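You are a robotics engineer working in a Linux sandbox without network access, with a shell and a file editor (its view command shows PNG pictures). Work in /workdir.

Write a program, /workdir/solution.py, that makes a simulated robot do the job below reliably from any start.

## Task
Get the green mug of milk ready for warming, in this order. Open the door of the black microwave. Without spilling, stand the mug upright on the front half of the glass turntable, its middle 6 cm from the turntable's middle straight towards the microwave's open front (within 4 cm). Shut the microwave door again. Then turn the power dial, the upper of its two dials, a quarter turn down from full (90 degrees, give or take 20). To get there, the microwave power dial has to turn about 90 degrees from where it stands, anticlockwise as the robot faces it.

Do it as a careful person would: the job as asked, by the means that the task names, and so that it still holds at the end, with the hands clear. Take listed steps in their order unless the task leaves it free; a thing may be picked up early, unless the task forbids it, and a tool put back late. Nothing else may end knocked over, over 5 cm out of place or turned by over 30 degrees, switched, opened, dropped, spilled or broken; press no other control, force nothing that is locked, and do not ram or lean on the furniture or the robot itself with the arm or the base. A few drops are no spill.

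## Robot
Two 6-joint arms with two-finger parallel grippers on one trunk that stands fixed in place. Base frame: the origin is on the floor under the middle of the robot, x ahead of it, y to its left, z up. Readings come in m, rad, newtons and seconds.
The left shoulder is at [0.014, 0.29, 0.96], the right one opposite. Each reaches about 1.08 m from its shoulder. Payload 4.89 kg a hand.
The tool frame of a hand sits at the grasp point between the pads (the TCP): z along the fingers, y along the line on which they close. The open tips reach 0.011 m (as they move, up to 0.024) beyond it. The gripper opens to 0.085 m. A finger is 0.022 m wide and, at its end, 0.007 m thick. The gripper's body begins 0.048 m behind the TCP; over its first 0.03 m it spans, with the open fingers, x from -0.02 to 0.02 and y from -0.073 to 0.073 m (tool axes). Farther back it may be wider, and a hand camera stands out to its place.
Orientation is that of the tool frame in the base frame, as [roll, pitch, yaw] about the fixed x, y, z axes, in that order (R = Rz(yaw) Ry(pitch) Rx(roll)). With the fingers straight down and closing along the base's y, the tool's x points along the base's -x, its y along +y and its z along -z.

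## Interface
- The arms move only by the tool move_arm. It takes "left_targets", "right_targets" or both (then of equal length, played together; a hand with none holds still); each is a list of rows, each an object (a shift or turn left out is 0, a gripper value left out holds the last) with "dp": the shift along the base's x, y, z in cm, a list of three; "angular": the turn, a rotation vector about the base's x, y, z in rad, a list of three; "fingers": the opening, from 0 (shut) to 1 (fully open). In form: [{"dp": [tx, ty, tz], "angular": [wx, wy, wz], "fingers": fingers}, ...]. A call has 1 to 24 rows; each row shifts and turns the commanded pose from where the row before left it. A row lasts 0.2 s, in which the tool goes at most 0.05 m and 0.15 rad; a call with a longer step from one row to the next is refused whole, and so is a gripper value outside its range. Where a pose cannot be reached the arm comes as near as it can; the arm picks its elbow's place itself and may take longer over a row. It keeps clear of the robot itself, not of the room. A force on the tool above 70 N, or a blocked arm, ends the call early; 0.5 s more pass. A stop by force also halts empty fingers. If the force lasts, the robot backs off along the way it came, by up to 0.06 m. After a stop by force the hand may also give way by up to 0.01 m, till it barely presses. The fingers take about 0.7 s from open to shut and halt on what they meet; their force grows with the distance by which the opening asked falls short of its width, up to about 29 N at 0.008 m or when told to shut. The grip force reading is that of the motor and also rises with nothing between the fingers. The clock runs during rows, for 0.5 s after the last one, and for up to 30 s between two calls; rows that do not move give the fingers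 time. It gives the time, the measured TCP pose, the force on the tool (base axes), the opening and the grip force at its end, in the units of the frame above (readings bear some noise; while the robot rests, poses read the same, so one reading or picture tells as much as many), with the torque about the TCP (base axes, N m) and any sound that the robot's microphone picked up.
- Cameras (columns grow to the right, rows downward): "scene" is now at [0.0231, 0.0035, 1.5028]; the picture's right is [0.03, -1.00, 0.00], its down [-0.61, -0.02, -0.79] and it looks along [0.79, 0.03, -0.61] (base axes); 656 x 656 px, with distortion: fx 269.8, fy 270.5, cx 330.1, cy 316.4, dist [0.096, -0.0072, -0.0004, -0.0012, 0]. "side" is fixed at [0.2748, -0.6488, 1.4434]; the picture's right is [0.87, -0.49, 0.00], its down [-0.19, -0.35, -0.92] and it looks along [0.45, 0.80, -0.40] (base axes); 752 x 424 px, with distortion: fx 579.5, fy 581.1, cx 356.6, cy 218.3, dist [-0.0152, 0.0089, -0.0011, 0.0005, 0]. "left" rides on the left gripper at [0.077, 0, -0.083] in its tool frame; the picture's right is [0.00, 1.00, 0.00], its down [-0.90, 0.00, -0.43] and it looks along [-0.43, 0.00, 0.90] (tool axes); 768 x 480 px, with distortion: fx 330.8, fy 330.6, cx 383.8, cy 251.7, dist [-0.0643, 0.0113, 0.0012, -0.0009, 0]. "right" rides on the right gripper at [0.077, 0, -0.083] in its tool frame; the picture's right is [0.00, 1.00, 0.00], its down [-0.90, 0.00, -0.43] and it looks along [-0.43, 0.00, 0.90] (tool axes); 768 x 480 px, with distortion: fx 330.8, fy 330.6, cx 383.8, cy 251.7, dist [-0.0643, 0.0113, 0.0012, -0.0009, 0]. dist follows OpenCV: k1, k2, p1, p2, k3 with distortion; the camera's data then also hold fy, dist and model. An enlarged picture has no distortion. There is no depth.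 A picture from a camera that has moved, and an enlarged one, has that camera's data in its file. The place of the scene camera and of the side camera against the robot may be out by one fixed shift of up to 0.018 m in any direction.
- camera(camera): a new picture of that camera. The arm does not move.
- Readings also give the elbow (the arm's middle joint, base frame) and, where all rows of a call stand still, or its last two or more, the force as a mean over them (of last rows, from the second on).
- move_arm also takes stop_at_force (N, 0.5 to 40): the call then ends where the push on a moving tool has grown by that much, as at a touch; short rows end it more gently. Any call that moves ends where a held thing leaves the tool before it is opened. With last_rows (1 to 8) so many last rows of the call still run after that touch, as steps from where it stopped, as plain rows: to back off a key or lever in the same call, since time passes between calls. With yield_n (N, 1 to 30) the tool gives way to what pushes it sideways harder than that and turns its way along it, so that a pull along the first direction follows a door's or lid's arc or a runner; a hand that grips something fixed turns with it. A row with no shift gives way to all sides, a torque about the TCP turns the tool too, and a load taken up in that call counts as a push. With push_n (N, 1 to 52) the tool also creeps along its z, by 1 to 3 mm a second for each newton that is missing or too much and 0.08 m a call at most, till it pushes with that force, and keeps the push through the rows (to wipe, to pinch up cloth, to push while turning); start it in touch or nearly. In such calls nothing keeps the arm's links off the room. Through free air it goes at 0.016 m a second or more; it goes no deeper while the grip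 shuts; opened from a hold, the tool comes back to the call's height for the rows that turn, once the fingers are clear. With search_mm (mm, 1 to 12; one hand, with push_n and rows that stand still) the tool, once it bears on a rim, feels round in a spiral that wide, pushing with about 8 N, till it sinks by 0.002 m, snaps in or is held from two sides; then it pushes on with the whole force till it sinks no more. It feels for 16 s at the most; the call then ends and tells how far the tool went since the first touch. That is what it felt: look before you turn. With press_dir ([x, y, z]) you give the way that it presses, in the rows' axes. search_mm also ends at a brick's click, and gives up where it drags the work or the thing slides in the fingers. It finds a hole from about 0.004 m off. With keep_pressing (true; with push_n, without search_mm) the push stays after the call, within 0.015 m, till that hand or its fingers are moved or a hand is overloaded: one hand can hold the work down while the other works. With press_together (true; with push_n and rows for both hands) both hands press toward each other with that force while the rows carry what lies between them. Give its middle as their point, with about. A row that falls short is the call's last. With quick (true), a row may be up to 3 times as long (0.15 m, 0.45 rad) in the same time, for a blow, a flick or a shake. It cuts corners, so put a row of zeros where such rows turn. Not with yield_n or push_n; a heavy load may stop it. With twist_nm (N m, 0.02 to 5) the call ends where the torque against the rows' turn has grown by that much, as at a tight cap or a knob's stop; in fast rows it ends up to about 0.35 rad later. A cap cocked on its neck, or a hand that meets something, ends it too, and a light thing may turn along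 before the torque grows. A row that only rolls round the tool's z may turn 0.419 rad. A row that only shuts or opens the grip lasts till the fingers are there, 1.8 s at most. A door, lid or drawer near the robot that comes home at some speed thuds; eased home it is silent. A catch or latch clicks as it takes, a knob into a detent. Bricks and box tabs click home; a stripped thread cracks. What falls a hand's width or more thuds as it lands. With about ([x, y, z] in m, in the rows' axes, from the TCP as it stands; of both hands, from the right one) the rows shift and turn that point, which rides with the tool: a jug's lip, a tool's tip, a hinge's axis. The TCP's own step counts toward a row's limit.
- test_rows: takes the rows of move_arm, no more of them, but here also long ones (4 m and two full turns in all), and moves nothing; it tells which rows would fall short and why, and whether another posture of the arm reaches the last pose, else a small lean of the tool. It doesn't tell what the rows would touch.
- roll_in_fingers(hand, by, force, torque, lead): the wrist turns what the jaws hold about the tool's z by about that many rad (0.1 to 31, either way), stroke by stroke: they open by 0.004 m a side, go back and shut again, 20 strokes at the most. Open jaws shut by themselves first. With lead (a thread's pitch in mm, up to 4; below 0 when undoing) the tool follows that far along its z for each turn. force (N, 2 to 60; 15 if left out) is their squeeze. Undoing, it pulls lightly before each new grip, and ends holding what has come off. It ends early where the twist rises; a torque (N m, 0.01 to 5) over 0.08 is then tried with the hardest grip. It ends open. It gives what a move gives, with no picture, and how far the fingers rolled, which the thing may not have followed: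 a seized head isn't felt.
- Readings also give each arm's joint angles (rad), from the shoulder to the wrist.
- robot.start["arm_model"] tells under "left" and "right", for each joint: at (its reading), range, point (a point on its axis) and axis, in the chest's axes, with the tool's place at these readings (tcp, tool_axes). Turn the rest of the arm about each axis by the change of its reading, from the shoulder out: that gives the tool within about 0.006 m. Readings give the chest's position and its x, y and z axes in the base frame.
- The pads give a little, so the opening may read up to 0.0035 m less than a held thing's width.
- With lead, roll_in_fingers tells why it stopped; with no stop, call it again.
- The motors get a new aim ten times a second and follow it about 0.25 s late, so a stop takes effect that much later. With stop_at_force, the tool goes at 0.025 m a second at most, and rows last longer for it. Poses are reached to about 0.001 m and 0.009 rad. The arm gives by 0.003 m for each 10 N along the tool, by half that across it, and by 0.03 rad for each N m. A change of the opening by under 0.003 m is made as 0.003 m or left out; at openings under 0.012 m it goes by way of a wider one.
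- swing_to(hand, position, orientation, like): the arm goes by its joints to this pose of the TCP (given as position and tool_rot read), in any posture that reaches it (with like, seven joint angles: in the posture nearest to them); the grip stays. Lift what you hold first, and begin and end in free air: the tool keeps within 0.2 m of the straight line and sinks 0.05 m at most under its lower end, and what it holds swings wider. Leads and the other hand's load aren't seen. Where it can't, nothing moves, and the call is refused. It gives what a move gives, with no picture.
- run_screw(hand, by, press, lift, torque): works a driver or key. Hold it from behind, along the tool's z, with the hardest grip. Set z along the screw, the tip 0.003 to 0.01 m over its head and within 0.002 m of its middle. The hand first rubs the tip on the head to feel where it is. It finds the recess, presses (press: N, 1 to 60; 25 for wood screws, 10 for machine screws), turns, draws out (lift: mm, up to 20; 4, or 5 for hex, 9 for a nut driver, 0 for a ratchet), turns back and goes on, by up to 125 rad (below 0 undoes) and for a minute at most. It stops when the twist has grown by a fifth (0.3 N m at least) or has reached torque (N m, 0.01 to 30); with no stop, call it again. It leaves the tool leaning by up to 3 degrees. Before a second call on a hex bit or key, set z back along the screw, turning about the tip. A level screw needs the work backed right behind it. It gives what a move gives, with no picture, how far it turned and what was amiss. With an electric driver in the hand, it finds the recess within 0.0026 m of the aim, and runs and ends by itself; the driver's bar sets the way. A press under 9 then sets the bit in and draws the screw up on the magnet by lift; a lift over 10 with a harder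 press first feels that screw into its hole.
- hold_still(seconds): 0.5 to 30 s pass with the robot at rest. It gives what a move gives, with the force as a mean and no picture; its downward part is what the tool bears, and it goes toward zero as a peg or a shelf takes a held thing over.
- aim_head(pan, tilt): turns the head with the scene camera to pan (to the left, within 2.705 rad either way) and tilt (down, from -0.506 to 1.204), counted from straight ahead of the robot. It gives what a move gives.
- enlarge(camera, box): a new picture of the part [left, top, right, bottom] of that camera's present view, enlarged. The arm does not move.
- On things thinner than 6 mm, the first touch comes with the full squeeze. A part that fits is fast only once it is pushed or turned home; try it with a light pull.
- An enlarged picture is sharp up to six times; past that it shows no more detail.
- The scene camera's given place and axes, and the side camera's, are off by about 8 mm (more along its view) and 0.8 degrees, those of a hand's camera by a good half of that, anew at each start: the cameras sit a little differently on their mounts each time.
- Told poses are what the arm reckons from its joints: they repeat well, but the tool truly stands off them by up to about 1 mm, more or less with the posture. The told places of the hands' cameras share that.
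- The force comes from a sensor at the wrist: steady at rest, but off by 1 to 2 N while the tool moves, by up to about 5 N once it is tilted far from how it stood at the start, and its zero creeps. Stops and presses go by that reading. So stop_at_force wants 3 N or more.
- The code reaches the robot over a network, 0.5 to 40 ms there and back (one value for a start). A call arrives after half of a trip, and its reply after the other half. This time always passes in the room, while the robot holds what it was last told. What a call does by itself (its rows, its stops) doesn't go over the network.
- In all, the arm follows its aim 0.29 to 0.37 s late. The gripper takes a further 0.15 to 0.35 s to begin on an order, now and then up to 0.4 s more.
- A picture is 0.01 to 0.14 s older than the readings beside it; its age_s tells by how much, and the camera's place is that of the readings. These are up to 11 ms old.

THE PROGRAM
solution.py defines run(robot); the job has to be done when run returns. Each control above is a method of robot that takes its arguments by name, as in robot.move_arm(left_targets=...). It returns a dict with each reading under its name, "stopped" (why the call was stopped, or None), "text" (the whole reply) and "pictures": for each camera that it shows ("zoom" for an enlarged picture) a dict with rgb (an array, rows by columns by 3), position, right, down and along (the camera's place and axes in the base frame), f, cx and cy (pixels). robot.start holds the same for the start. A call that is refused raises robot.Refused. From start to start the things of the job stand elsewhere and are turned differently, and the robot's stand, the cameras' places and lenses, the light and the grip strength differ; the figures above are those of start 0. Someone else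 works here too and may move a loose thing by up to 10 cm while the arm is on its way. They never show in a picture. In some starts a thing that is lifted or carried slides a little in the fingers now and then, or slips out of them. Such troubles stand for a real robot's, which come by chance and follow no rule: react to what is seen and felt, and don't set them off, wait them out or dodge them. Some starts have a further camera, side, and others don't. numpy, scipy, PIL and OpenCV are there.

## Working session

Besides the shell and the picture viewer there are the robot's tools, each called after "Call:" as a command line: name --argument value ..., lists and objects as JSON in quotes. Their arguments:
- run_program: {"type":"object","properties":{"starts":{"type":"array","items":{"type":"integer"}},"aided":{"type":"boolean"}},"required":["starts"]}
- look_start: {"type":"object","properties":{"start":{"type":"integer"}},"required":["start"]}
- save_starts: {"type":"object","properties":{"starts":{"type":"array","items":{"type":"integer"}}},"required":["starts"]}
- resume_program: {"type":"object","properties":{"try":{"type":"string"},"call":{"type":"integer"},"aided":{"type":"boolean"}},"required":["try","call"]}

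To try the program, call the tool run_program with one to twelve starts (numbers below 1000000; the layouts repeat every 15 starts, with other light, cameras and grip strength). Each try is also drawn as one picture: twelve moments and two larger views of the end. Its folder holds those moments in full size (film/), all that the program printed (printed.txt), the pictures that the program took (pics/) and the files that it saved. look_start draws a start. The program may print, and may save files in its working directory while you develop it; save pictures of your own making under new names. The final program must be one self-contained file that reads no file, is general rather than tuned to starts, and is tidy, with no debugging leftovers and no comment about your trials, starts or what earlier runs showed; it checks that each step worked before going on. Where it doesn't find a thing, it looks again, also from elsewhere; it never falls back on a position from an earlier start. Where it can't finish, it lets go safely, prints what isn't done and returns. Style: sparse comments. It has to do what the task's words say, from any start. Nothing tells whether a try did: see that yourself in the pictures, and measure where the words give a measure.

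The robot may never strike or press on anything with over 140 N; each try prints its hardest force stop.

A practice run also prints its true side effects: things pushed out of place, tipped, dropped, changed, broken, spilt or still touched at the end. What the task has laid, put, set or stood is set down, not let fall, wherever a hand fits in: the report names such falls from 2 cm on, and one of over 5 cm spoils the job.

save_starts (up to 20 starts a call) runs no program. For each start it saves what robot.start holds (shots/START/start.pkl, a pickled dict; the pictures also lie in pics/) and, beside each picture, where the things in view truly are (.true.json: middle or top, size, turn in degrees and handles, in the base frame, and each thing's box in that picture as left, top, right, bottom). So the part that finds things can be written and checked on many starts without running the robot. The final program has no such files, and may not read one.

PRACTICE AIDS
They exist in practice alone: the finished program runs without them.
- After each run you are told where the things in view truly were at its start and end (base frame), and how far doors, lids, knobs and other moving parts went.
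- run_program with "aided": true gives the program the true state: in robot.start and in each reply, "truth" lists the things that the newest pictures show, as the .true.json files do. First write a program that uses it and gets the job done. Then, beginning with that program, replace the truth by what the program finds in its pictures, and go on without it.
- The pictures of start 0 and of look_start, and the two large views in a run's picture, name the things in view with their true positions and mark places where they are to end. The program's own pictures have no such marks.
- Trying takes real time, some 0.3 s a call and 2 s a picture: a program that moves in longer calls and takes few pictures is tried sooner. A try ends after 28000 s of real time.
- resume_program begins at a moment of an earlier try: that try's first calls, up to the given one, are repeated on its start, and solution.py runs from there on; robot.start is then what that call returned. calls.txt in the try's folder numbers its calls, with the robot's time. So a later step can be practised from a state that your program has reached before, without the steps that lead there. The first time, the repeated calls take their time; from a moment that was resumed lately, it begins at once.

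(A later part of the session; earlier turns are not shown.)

View /tmp/m0.png

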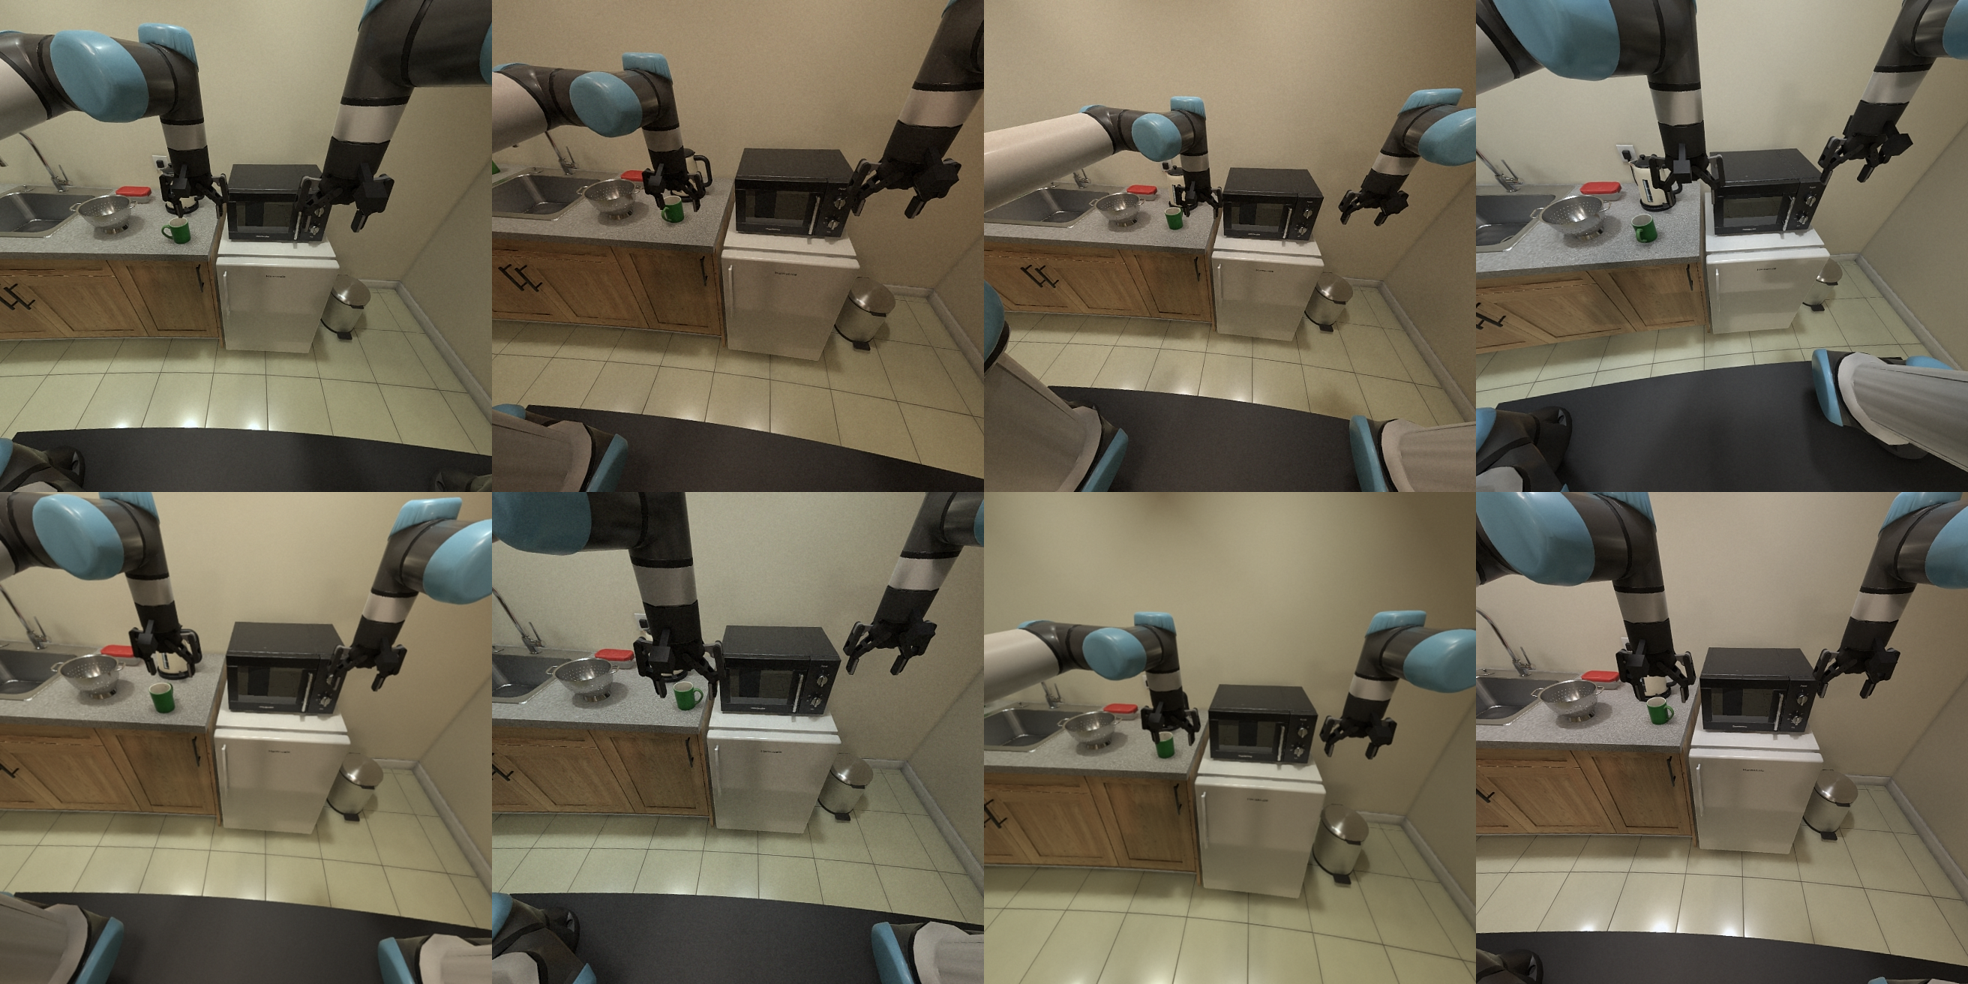

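View /tmp/m1.png

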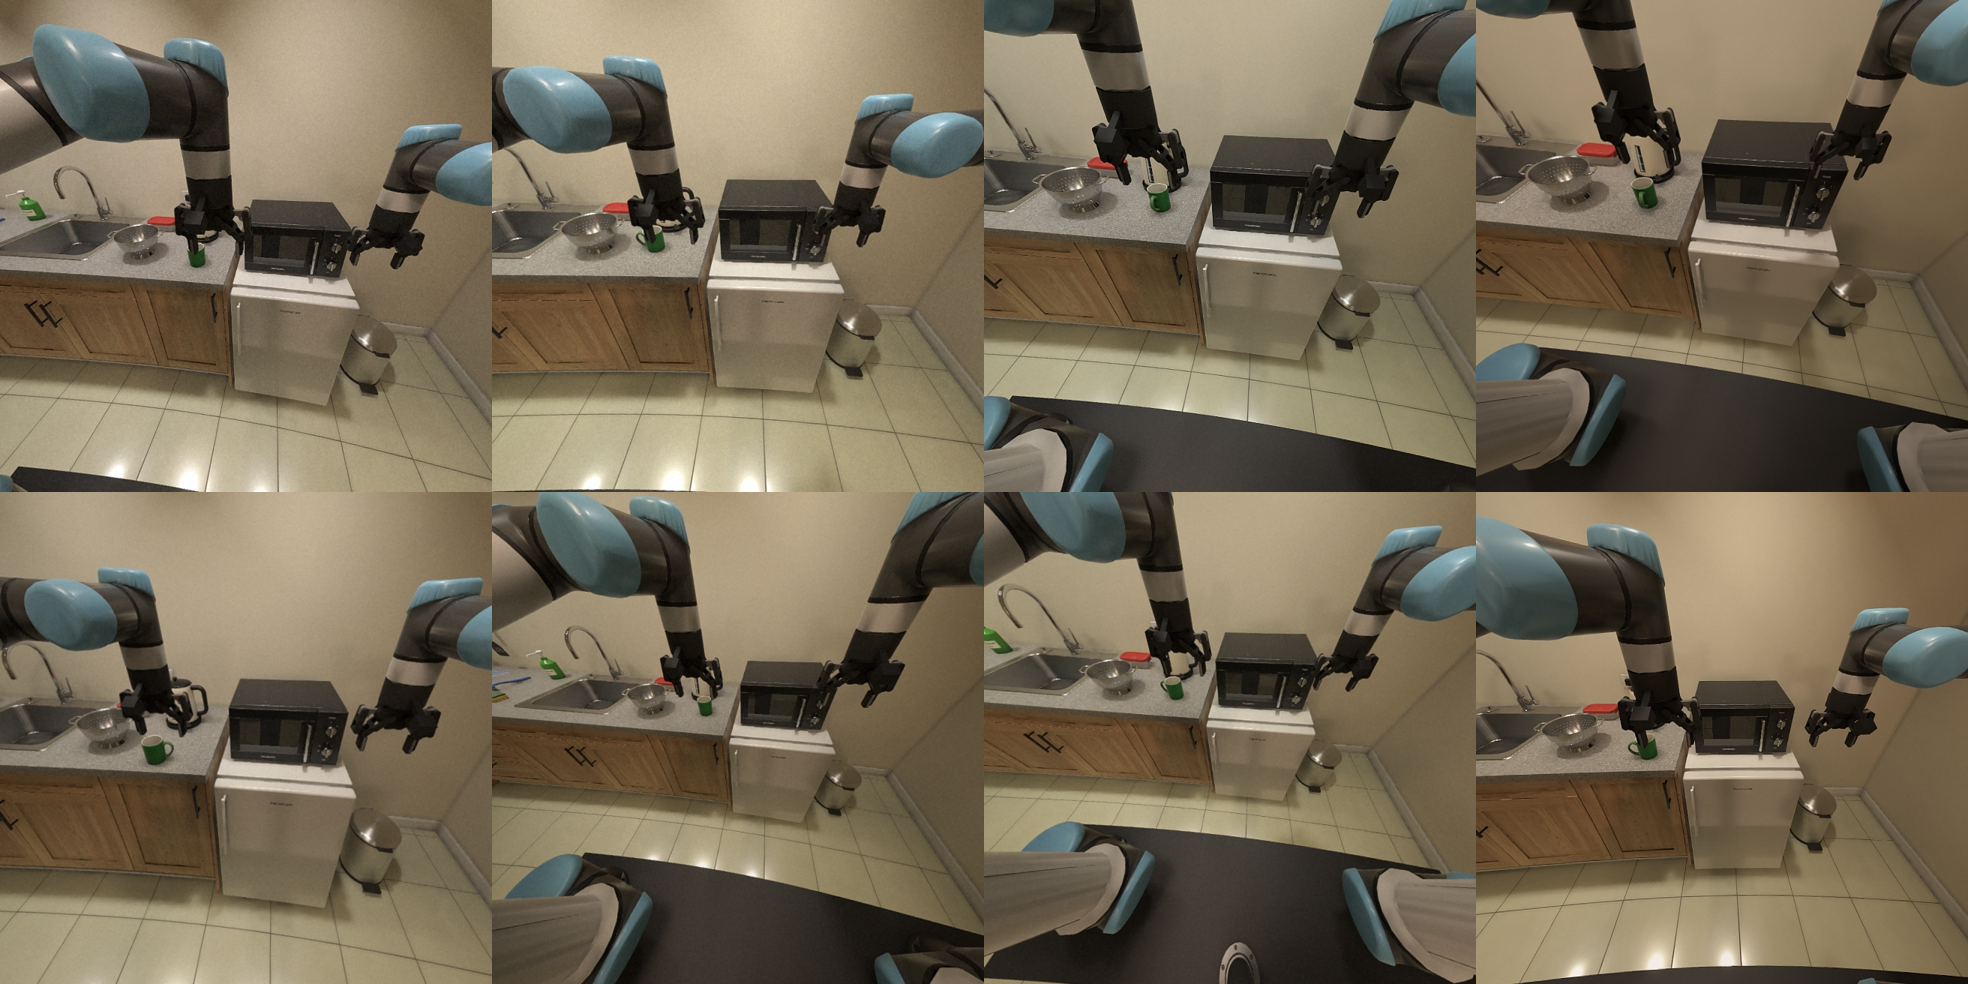

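View /tmp/m2.png

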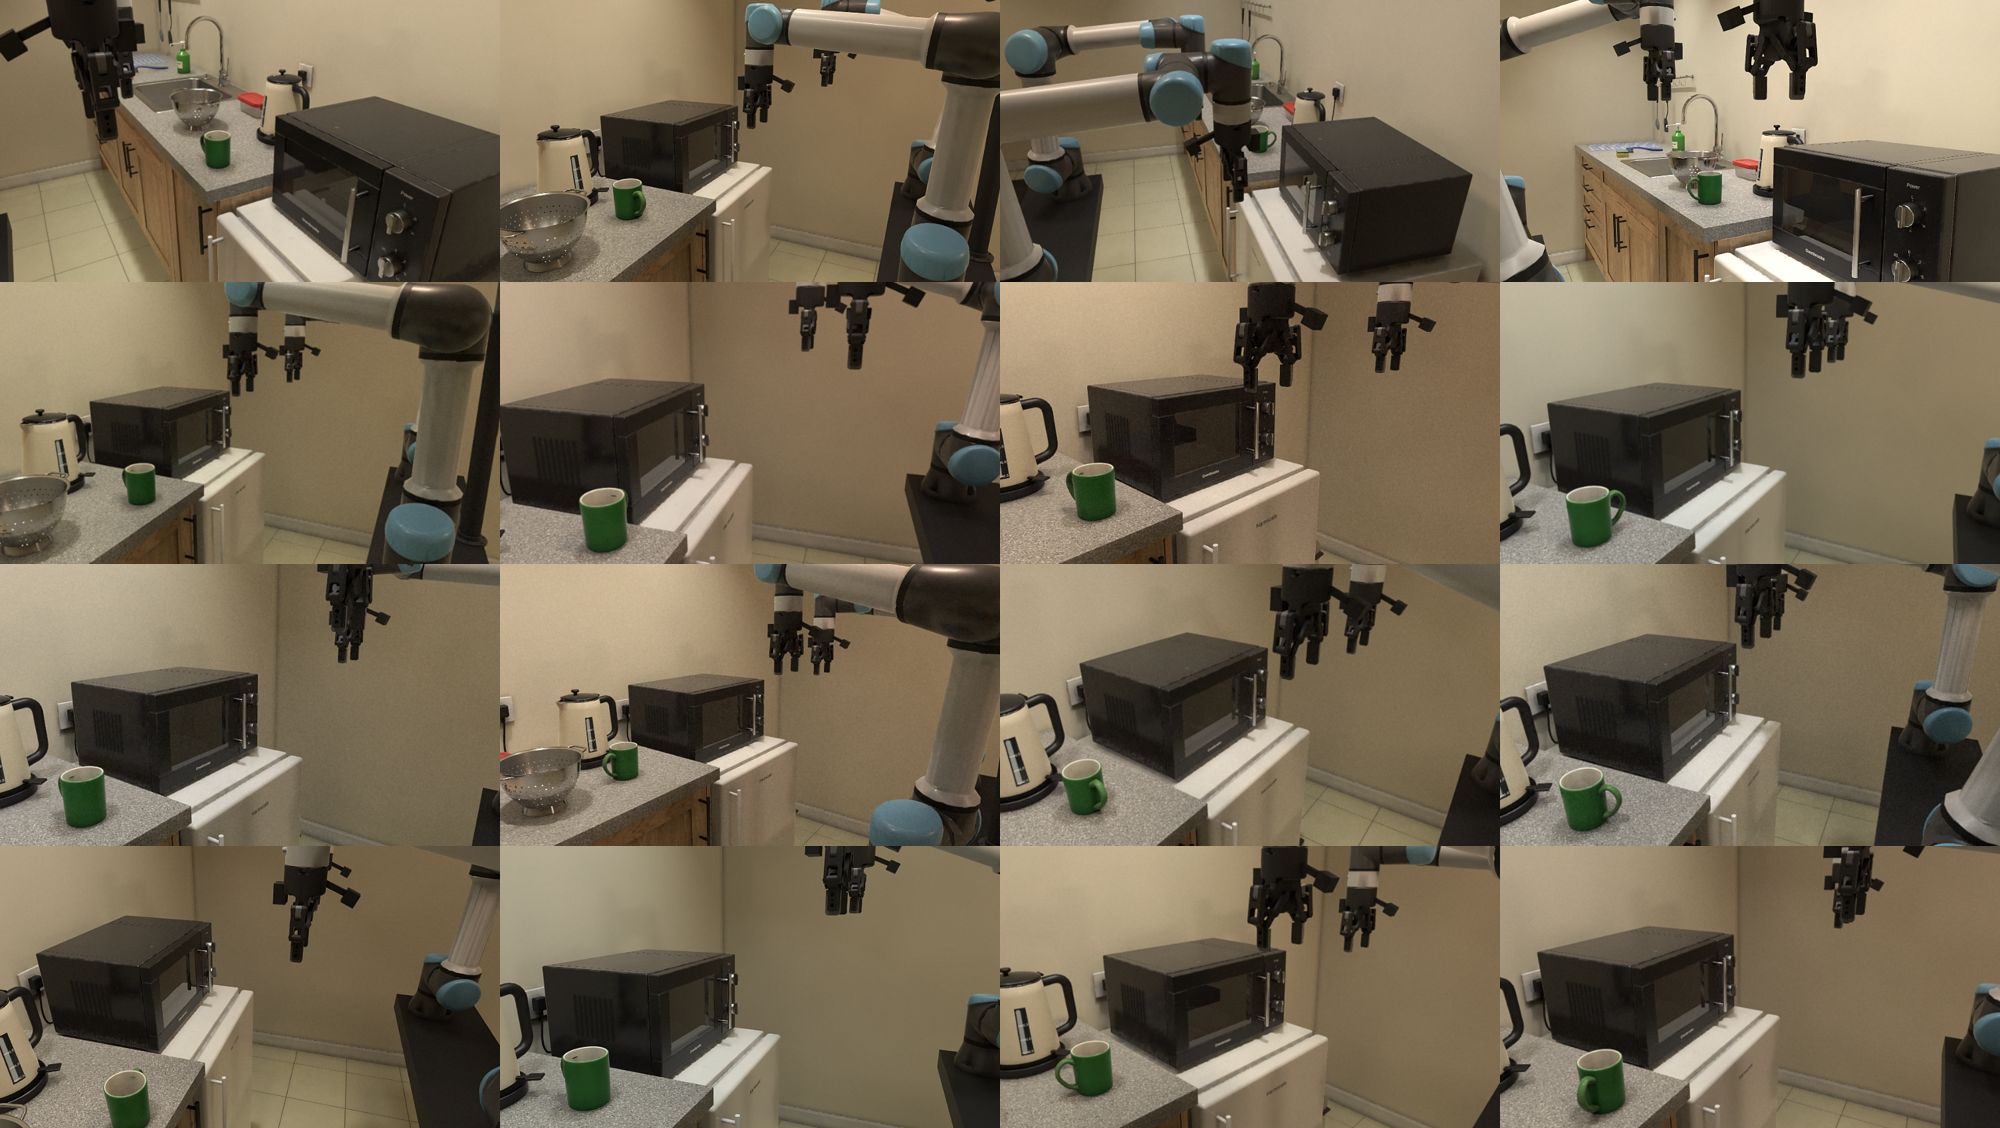

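```bash
mkdir -p /workdir/dev; cd /workdir/dev; cat > lib0.py <<'E'
import pickle
import numpy as np
import cv2
from scipy.spatial.transform import Rotation as Rot

UP = np.array([0.0, 0.0, 1.0])
rad = np.radians

def rz(a):
    return Rot.from_rotvec([0, 0, a]).as_matrix()

def level(yaw, pitch=0.0, roll=0.0):
    base = np.array([[0, 0, 1.0], [0, -1, 0], [1, 0, 0]])
    return rz(yaw) @ Rot.from_rotvec([0, pitch, 0]).as_matrix() @ base @ rz(roll)

def down(yaw=0.0):
    return rz(yaw) @ np.diag([-1.0, 1, -1])

class Kin:
    def __init__(self, start, side):
        m = start['arm_model'][side]
        self.m = {k: np.array(v) for k, v in m.items()}
        self.chest = np.array(start['chest position'])
        self.s = 1 if side == 'left' else -1
        self.base = self.chest + self.m['point'][0]
    def fk(self, q):
        m = self.m
        p, R = m['tcp'].copy(), m['tool_axes'].T.copy()
        for i in range(6, -1, -1):
            r = Rot.from_rotvec(m['axis'][i] * (q[i] - m['at'][i])).as_matrix()
            p = m['point'][i] + r @ (p - m['point'][i]); R = r @ R
        return p + self.chest, R
    def ik(self, p, R, flip):
        M = np.array([1, self.s, 1.0])
        z, x = R[:, 2] * M, R[:, 0] * M
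        w = (p - self.base) * M - 0.242 * z
        d = np.hypot(w[0], w[1])
        if d < 0.15: return None
        q1 = -np.arctan2(w[1], w[0]) - np.arcsin(0.134 / d)
        u = np.array([np.cos(q1), -np.sin(q1), 0]); n = np.array([np.sin(q1), np.cos(q1), 0])
        sg = -1 if flip else 1
        a = sg * np.cross(z, n); a /= np.linalg.norm(a)
        q5 = sg * np.arccos(np.clip(-z @ n, -1, 1))
        w1 = w - 0.1 * a
        r, h = w1 @ u, w1[2]
        c = (r * r + h * h - 0.425 ** 2 - 0.392 ** 2) / (2 * 0.425 * 0.392)
        if abs(c) > 1: return None
        q3 = np.arccos(c)
        q2 = np.arctan2(r, h) - np.arctan2(0.392 * np.sin(q3), 0.425 + 0.392 * c)
        q4 = (q2 + q3 + np.pi / 2 - np.arctan2(a @ u, a[2]) + 1.3) % (2 * np.pi) - 1.3
        q6 = np.arctan2(np.cross(-a, x) @ -z, -a @ x)
        return np.array([q1, q2, 0, q3, q4, q5, q6])

class Arm:
    def __init__(self, ctx, side):
        self.c, self.side = ctx, side
        self.kin = Kin(ctx.model, side)
    def get(self, k): return np.array(self.c.last[f'{self.side}_{k}'])
    @property
    def p(self): return self.get('position')
    @property
    def R(self): return Rot.from_euler('xyz', self.get('tool_rot')).as_matrix()
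    def rows(self, rows, **o):
        return self.c.take(self.c.robot.move_arm(**{f'{self.side}_targets': rows}, **o))
    def follow(self, poses, fingers=None, **o):
        p, R = self.p, self.R
        rows = []
        for p2, R2 in poses:
            row = {'dp': ((p2 - p) * 100).tolist(), 'angular': Rot.from_matrix(R2 @ R.T).as_rotvec().tolist()}
            if fingers is not None: row['fingers'] = fingers
            rows.append(row); p, R = p2, R2
        for i in range(0, len(rows), 24):
            r = self.rows(rows[i:i + 24], **o)
            if r['stopped']:
                print('STOP', r['stopped']); break
        return r
    def move(self, p=None, R=None, v=0.04, w=0.13, **o):
        p0, R0 = self.p, self.R
        p = p0 if p is None else np.array(p, float); R = R0 if R is None else R
        rv = Rot.from_matrix(R @ R0.T).as_rotvec()
        n = int(max(1, np.ceil(np.linalg.norm(p - p0) / v), np.ceil(np.linalg.norm(rv) / w)))
        return self.follow([(p0 + (p - p0) * k / n, Rot.from_rotvec(rv * k / n).as_matrix() @ R0) for k in range(1, n + 1)], **o)
    def grip(self, f):
        return self.rows([{'fingers': f}, {}, {}, {}])
    def swing_q(self, q):
        p, R = self.kin.fk(q)
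        return self.c.take(self.c.robot.swing_to(hand=self.side, position=p.tolist(), orientation=Rot.from_matrix(R).as_euler('xyz').tolist(), like=list(map(float, q))))
    def swing(self, p, R, flip, parts=3):
        q0 = self.get('joint angles'); q1 = self.kin.ik(np.array(p), R, flip)
        for k in range(1, parts + 1):
            r = self.swing_q(q0 + (q1 - q0) * k / parts)
            print('swing', self.side, r['t'], r['stopped'], self.p, self.get('joint angles'))
    def show(self, tag=''):
        l = self.c.last
        print(tag, 't', l['t'], 'p', self.p, 'rot', self.get('tool_rot'), 'F', self.get('contact_force'), 'T', self.get('wrist_torque'), 'gap', self.get('finger_gap'), self.get('gripper_force'), 'stop', l['stopped'], {k: v for k, v in l.items() if 'sound' in k})

class Ctx:
    def __init__(self, robot):
        self.robot, self.last = robot, dict(robot.start)
        self.model = robot.start
        self.L, self.Rr = Arm(self, 'left'), Arm(self, 'right')
    def take(self, r):
        self.last = r
        return r
    def snap(self, cam, name, box=None):
        r = self.robot.camera(camera=cam) if box is None else self.robot.enlarge(camera=cam, box=box)
        pic = r['pictures'][cam if box is None else 'zoom']
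        pickle.dump({'pic': pic, 'truth': r.get('truth'), 'read': {k: v for k, v in self.last.items() if k != 'pictures'}}, open(name + '.pkl', 'wb'))
        return pic

def thing(r, name):
    t = r['truth']
    t = t['things'] if isinstance(t, dict) and 'things' in t else t
    for x in t:
        if x['name'] == name: return x
E
cat > /tmp/t.py <<'E'
import sys; sys.path.insert(0,'/workdir/dev')
from lib0 import *
np.set_printoptions(precision=3,suppress=True)
d=pickle.load(open('/workdir/shots/0/start.pkl','rb'))
for side,s in(('left',1),('right',-1)):
    k=Kin(d,side)
    p=np.array(d[side+'_position']);R=Rot.from_euler('xyz',d[side+'_tool_rot']).as_matrix()
    print(k.ik(p,R,False),d[side+'_joint angles'])
    q0=k.ik(np.array([0.42,s*0.40,1.25]),down(),False)
    for yaw,roll in((0,0),(0.4,0.5)):
        p=np.array([0.55,s*0.40,1.25]);R=level(yaw,0.2,roll)
        q=k.ik(p,R,True);P,RR=k.fk(q);print(q,P-p,np.abs(RR-R).max())
    q=k.ik(p,level(0),True)
    for t in np.linspace(0,1,7): print('   ',k.fk(q0+(q-q0)*t)[0],q0+(q-q0)*t)
E
python3 /tmp/t.py
```

```text
[ 0.34  -0.037  0.     1.366  1.328  1.572  0.341] [0.339, -0.037, 0.0, 1.365, 1.326, 1.571, 0.339]
[-0.478 -0.368  0.     1.839 -0.323 -1.103 -0.102] [ 0. -0.  0.] 3.3528045798009165e-05
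[-0.081 -0.259  0.     1.767 -0.274 -1.883 -0.434] [ 0. -0.  0.] 4.067088574322142e-05
    [0.42 0.4  1.25] [-0.325 -0.325  0.     1.56   1.235  1.571 -0.325]
    [0.398 0.291 1.232] [-0.352 -0.345  0.     1.633  1.027  1.129 -0.271]
    [0.402 0.211 1.263] [-0.38  -0.365  0.     1.707  0.818  0.686 -0.217]
    [0.441 0.182 1.31 ] [-0.407 -0.384  0.     1.78   0.61   0.244 -0.163]
    [0.5   0.215 1.336] [-0.434 -0.404  0.     1.853  0.402 -0.198 -0.108]
    [0.548 0.296 1.315] [-0.461 -0.424  0.     1.926  0.193 -0.64  -0.054]
    [0.55 0.4  1.25] [-0.488 -0.444  0.     1.999 -0.015 -1.082  0.   ]
[ 0.415 -0.188  0.     1.407  1.218  1.569  0.414] [0.415, -0.187, 0.0, 1.407, 1.218, 1.567, 0.414]
[-0.479 -0.368  0.     1.839 -0.324 -1.103 -0.103] [ 0.  0. -0.] 0.0001276187716114328
[-0.758 -0.237  0.     1.772 -0.504 -0.456  0.074] [0. 0. 0.] 0.00012624271220523786
    [ 0.42 -0.4   1.25] [-0.326 -0.325  0.     1.56   1.235  1.571 -0.326]
    [ 0.398 -0.291  1.232] [-0.353 -0.345  0.     1.633  1.027  1.129 -0.271]
    [ 0.402 -0.211  1.263] [-0.38  -0.365  0.     1.707  0.818  0.687 -0.217]
    [ 0.441 -0.183  1.31 ] [-0.407 -0.384  0.     1.78   0.61   0.245 -0.163]
    [ 0.5   -0.215  1.336] [-0.435 -0.404  0.     1.853  0.402 -0.198 -0.109]
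    [ 0.548 -0.296  1.315] [-0.462 -0.424  0.     1.926  0.193 -0.64  -0.054]
    [ 0.55 -0.4   1.25] [-0.489 -0.444  0.     1.999 -0.015 -1.082  0.   ]
```

```bash
cd /workdir/dev; cat > e1.py <<'E'

def run(robot):
    np.set_printoptions(precision=4, suppress=True)
    c = Ctx(robot); L, R = c.L, c.Rr
    print(robot.start['truth'])
    L.move([0.42, 0.40, 1.27], down()); L.show()
    print(c.last['text']); print(list(c.last), list(c.last['pictures']))
    R.move([0.42, -0.40, 1.27], down()); R.show()
    c.snap('scene', 'scene0')
    R.swing([0.55, -0.40, 1.27], level(0), True, 2)
    c.snap('scene', 'scene1')
    c.snap('scene', 'scene1z', [290, 205, 450, 345])
    R.move([0.55, -0.1, 1.05], level(0)); R.show()
    c.snap('right', 'r0')
    R.move([0.70, -0.23, 1.02], level(0)); R.show()
    c.snap('right', 'r1')
    R.move([0.75, -0.273, 1.044], level(0)); R.show()
    c.snap('right', 'r2')
    c.snap('right', 'r2z', [284, 150, 484, 350])
    R.move([0.72, -0.12, 1.0], level(-0.6)); R.show()
    c.snap('right', 'r3')
    R.move([0.55, -0.4, 1.1], level(0)); R.show()
    L.move([0.755, 0.35, 1.2], down()); L.show()
    c.snap('left', 'l0')
    L.move([0.755, 0.35, 1.05], down()); L.show()
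    c.snap('left', 'l1')
    L.move([0.755, 0.35, 0.985], down(), stop_at_force=5); L.show()
    c.snap('left', 'l2')
    L.grip(0); L.show()
    L.move(L.p + [0, 0, 0.01], v=0.005); L.show()
    c.take(robot.hold_still(seconds=1)); L.show()
    c.snap('left', 'l3')
    L.move(L.p - [0, 0, 0.01], v=0.005); L.show()
    L.grip(1); L.show()
    L.move(L.p + [0, 0, 0.1]); L.show()
E
cat lib0.py e1.py > ../solution.py
```

```text
(no output)
```

Call:
run_program --starts '[0]' --aided true

```text
start 0: the program ran to its end; ended at 37 s after 30 calls; force stops 0; side effects: none; picture: runs/002_start0/film.png
truly, at the start (base frame, m): microwave door middle [0.838, -0.044, 0.991], turned to 0.0 degrees (shut 0.0, open 100.0); mug middle [0.755, 0.35, 0.957], turned 107.0 degrees; microwave plate top [1.004, -0.052, 0.902], turned -90.0 degrees; microwave power dial middle [0.81, -0.273, 1.044], turned to 180.0 degrees (shut 0.0, open 180.0)
truly, at the end (base frame, m): microwave door middle [0.838, -0.044, 0.991], turned to 0.0 degrees (shut 0.0, open 100.0); mug middle [0.754, 0.332, 0.957], turned 100.0 degrees; microwave power dial middle [0.81, -0.273, 1.044], turned to 180.0 degrees (shut 0.0, open 180.0); kettle switch middle [0.961, 0.361, 0.948], turned to 0.0 degrees (shut 0.0, open 14.0); kettle lid middle [1.059, 0.413, 1.125], turned to -0.0 degrees (shut 0.0, open 82.0); microwave timer dial middle [0.81, -0.273, 0.947], turned to 0.0 degrees (shut 0.0, open 300.0); kettle middle [1.058, 0.385, 1.024], turned -90.0 degrees; colander middle [0.838, 0.668, 0.972], turned 100.0 degrees; kettle base middle [1.058, 0.416, 0.921], turned -90.0 degrees
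truly, parts that move: microwave door turns from 0 (shut) to 100 (open) degrees: 0 at the start, 0 to 0 on the way, 0 at the end; microwave power dial turns from 0 (shut) to 180 (open) degrees: 180 at the start, 180 to 180 on the way, 180 at the end; microwave timer dial turns from 0 (shut) to 300 (open) degrees: 0 at the start, 0 to 0 on the way, 0 at the end; microwave turntable turns from 0 (shut) to 90 (open) degrees: 0 at the start, 0 to 0 on the way, 0 at the end; kettle lid turns from 0 (shut) to 82 (open) degrees: -0 at the start, -0 to -0 on the way, -0 at the end; kettle switch turns from 0 (shut) to 14 (open) degrees: 0 at the start, 0 to 0 on the way, 0 at the end
 tilt', 'truth', 'pictures'] []
 t 4.1 p [ 0.4198 -0.3997  1.2703] rot [ 3.135 -0.002 -3.14 ] F [-0.6  0.8 -0.1] T [-0.11 -0.07  0.02] gap 0.0851 0.1 stop None {}
swing right 6.4 None [ 0.4418 -0.1834  1.3321] [-0.408 -0.374  0.     1.717  0.56   0.243 -0.157]
swing right 8.7 None [ 0.5502 -0.3995  1.27  ] [-0.487 -0.44   0.     1.944 -0.068 -1.082  0.   ]
 t 11.4 p [ 0.5495 -0.0997  1.0502] rot [-1.227 -1.571 -1.916] F [-0.4  4.5 -1. ] T [-0.03 -0.24 -0.78] gap 0.0851 0.0 stop None {}
 t 13.3 p [ 0.7003 -0.2308  1.0197] rot [ 2.484 -1.569  0.66 ] F [-1.   4.6 -1.5] T [-0.02 -0.29 -0.79] gap 0.0851 0.1 stop None {}
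 t 14.3 p [ 0.7502 -0.2725  1.0446] rot [ 2.744 -1.569  0.4  ] F [-1.1  4.7 -2.2] T [-0.04 -0.4  -0.81] gap 0.0851 0.0 stop None {}
 t 16.2 p [ 0.7201 -0.1199  0.9996] rot [-0.513 -1.567  3.049] F [ 0.4  2.5 -0.3] T [-0.06 -0.13 -0.46] gap 0.0851 0.1 stop None {}
 t 18.7 p [ 0.5495 -0.4001  1.1005] rot [ 1.721 -1.571  1.42 ] F [-0.6  4.3 -1.3] T [-0.03 -0.25 -0.74] gap 0.0851 0.1 stop None {}
 t 22.0 p [0.7546 0.3505 1.2003] rot [ 3.141  0.    -3.142] F [ 0.6  0.1 -0.9] T [-0.02  0.09 -0.01] gap 0.0851 0.0 stop None {}
 t 24.3 p [0.7559 0.3495 1.0494] rot [ 3.141 -0.002 -3.142] F [ 0.   0.2 -0.3] T [-0.04  0.    0.  ] gap 0.0851 0.1 stop None {}
STOP stopped in row 2 (left hand): the force on the tool changed by as much as was asked; the commanded pose now lies on the row's line, as far along as the tool got
 t 26.7 p [0.7559 0.3496 1.0146] rot [-3.14  -0.002 -3.142] F [-0.2  0.5  0.5] T [-0.1  -0.03  0.01] gap 0.0851 0.7 stop stopped in row 2 (left hand): the force on the tool changed by as much as was asked; the commanded pose now lies on the row's line, as far along as the tool got {}
 t 29.1 p [0.7559 0.3497 1.0183] rot [-3.135  0.002  3.14 ] F [ 0.3 -1.   7. ] T [-0.01  0.08 -0.02] gap 0.0061 28.2 stop None {}
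 t 30.4 p [0.7556 0.3498 1.0225] rot [ 3.14   0.    -3.142] F [-0.2  0.3 -4.9] T [ 0.08 -0.02  0.  ] gap 0.0055 28.5 stop None {}
 t 31.9 p [0.7556 0.3498 1.0228] rot [ 3.14   0.001 -3.142] F [ 0.2  0.3 -4.7] T [0.09 0.04 0.  ] gap 0.0055 27.8 stop None {}
 t 33.1 p [0.756  0.3512 1.0189] rot [-3.138  0.002 -3.141] F [2.8 2.5 6.5] T [-0.09  0.18 -0.02] gap 0.0055 28.1 stop None {}
 t 36.0 p [0.7562 0.3511 1.0187] rot [-3.138 -0.002 -3.141] F [ 0.1  0.4 -0.7] T [-0.06  0.01 -0.01] gap 0.0851 0.0 stop None {}
 t 37.2 p [0.7553 0.3501 1.1143] rot [-3.14   0.002  3.141] F [-0.3  0.6 -1.1] T [-0.09 -0.06 -0.02] gap 0.0851 0.0 stop None {}
```

```bash
cd /workdir/runs/002_start0; ls . pics; head -c 3500 printed.txt | tail -c 2600; python3 -c "
import pickle,cv2,numpy as np
L=lambda n:pickle.load(open(n+'.pkl','rb'))['pic']
for n in ['scene1z','r2z']: print({k:(v if k!='rgb' else v.shape) for k,v in L(n).items()})
a=np.vstack([np.hstack([L('r0')['rgb'],L('r1')['rgb']]),np.hstack([L('r2')['rgb'],L('r3')['rgb']]),np.hstack([L('l0')['rgb'],L('l1')['rgb']])])
cv2.imwrite('/tmp/a.png',a[...,::-1])
b=np.hstack([L('scene1')['rgb'],cv2.resize(L('scene1z')['rgb'],(750,656)),cv2.resize(L('r2z')['rgb'],(656,656))])
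cv2.imwrite('/tmp/b.png',b[...,::-1])
"
```

```text
.:
calls.txt
film
film.png
l0.pkl
l1.pkl
l2.pkl
l3.pkl
pics
printed.txt
r0.pkl
r1.pkl
r2.pkl
r2z.pkl
r3.pkl
scene0.pkl
scene1.pkl
scene1z.pkl
solution.py

pics:
000_left.json
000_left.png
000_right.json
000_right.png
000_scene.json
000_scene.png
000_side.json
000_side.png
003_scene.json
003_scene.png
006_scene.json
006_scene.png
007_zoom.json
007_zoom.png
009_right.json
009_right.png
011_right.json
011_right.png
014_right.json
014_right.png
015_zoom.json
015_zoom.png
017_right.json
017_right.png
021_left.json
021_left.png
023_left.json
023_left.png
025_left.json
025_left.png
030_left.json
030_left.png
.0, -3.141]
left_contact_force: [0.0, 0.3, 0.0]
left_wrist_torque: [-0.04, 0.0, -0.01]
left_finger_gap: 0.0851
left_gripper_force: 0.0
left_joint angles: [-0.328, -0.307, 0.0, 1.494, 1.185, 1.567, -0.328]
left_elbow: [-0.06, 0.3721, 1.3651]
right_position: [0.3613, -0.1403, 1.2707]
right_tool_rot: [3.138, -0.002, -3.141]
right_contact_force: [-0.1, 0.1, -0.4]
right_wrist_torque: [0.0, -0.01, 0.0]
right_finger_gap: 0.0851
right_gripper_force: 0.1
right_joint angles: [0.414, -0.188, 0.0, 1.407, 1.218, 1.567, 0.414]
right_elbow: [-0.015, -0.4461, 1.3781]
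left joints allow a turn about the tool's z of: [2.618, -3.316]
chest position: [0.0001, 0.0, 0.9602]
chest axes: [[1.0, 0.0001, 0.0001], [-0.0001, 1.0, 0.0001], [-0.0001, -0.0001, 1.0]]
head pan, tilt: [0.031, 0.654]
['stopped', 'text', 't', 'left_position', 'left_tool_rot', 'left_contact_force', 'left_wrist_torque', 'left_finger_gap', 'left_gripper_force', 'left_joint angles', 'left_elbow', 'right_position', 'right_tool_rot', 'right_contact_force', 'right_wrist_torque', 'right_finger_gap', 'right_gripper_force', 'right_joint angles', 'right_elbow', "left joints allow a turn about the tool's z of", 'chest position', 'chest axes', 'head pan, tilt', 'truth', 'pictures'] []
 t 4.1 p [ 0.4198 -0.3997  1.2703] rot [ 3.135 -0.002 -3.14 ] F [-0.6  0.8 -0.1] T [-0.11 -0.07  0.02] gap 0.0851 0.1 stop None {}
swing right 6.4 None [ 0.4418 -0.1834  1.3321] [-0.408 -0.374  0.     1.717  0.56   0.243 -0.157]
swing right 8.7 None [ 0.5502 -0.3995  1.27  ] [-0.487 -0.44   0.     1.944 -0.068 -1.082  0.   ]
 t 11.4 p [ 0.5495 -0.0997  1.0502] rot [-1.227 -1.571 -1.916] F [-0.4  4.5 -1. ] T [-0.03 -0.24 -0.78] gap 0.0851 0.0 stop None {}
 t 13.3 p [ 0.7003 -0.2308  1.0197] rot [ 2.484 -1.569  0.66 ] F [-1.   4.6 -1.5] T [-0.02 -0.29 -0.79] gap 0.0851 0.1 stop None {}
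 t 14.3 p [ 0.7502 -0.2725  1.0446] rot [ 2.744 -1.569  0.4  ] F [-1.1  4.7 -2.2] T [-0.04 -0.4  -0.81] gap 0.0851 0.0 stop None {}
 t 16.2 p [ 0.7201 -0.1199  0.9996] rot [-0.513 -1.567  3.049] F [ 0.4  2.5 -0.3] T [-0.06 -0.13 -0.46] gap 0.0851 0.1 stop None {}
 t 18.7 p [ 0.5495 -0.4001  1.1005] rot [ 1.721 -1.571  1.42 ] F [-0.6  4.3 -1.3] T [-0.03 -0.25 -0.74] gap 0.0851 0.1 stop None {}
 t 22.0 p [0.7546 0.3505 1.2003] rot [ 3.141  0.    -3.142] F [ 0.6  0.1 -0.9] T [-0.02  0.09 -0.01] gap 0.0851 0.0 stop None {}
 t 24.3 p [0.7559 0.3495 1.0494] rot [ 3.141 -0.002 -3.142] F [ 0.   0.2 -0.3] T [-0.04  0.    0.  ] gap 0.0851 0.1 stop None {}
STOP stopped in row 2 (left hand): the force on the tool changed by as much as was asked; the commanded pose now lie{'position': array([0.0231, 0.0034, 1.5028]), 'right': array([ 0.0317, -0.9995,  0.    ]), 'down': array([-0.6083, -0.0193, -0.7935]), 'along': array([ 0.7931,  0.0251, -0.6086]), 'f': 1121.7, 'cx': 166.0, 'cy': 495.8, 'age_s': 0.04, 'rgb': (656, 656, 3)}
{'position': array([ 0.6675, -0.273 ,  1.1208]), 'right': array([ 0.0029, -1.    ,  0.0023]), 'down': array([-0.4343, -0.0033, -0.9008]), 'along': array([ 0.9008,  0.0016, -0.4343]), 'f': 783.8, 'cx': 383.1, 'cy': 244.3, 'age_s': 0.02, 'rgb': (480, 768, 3)}
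```

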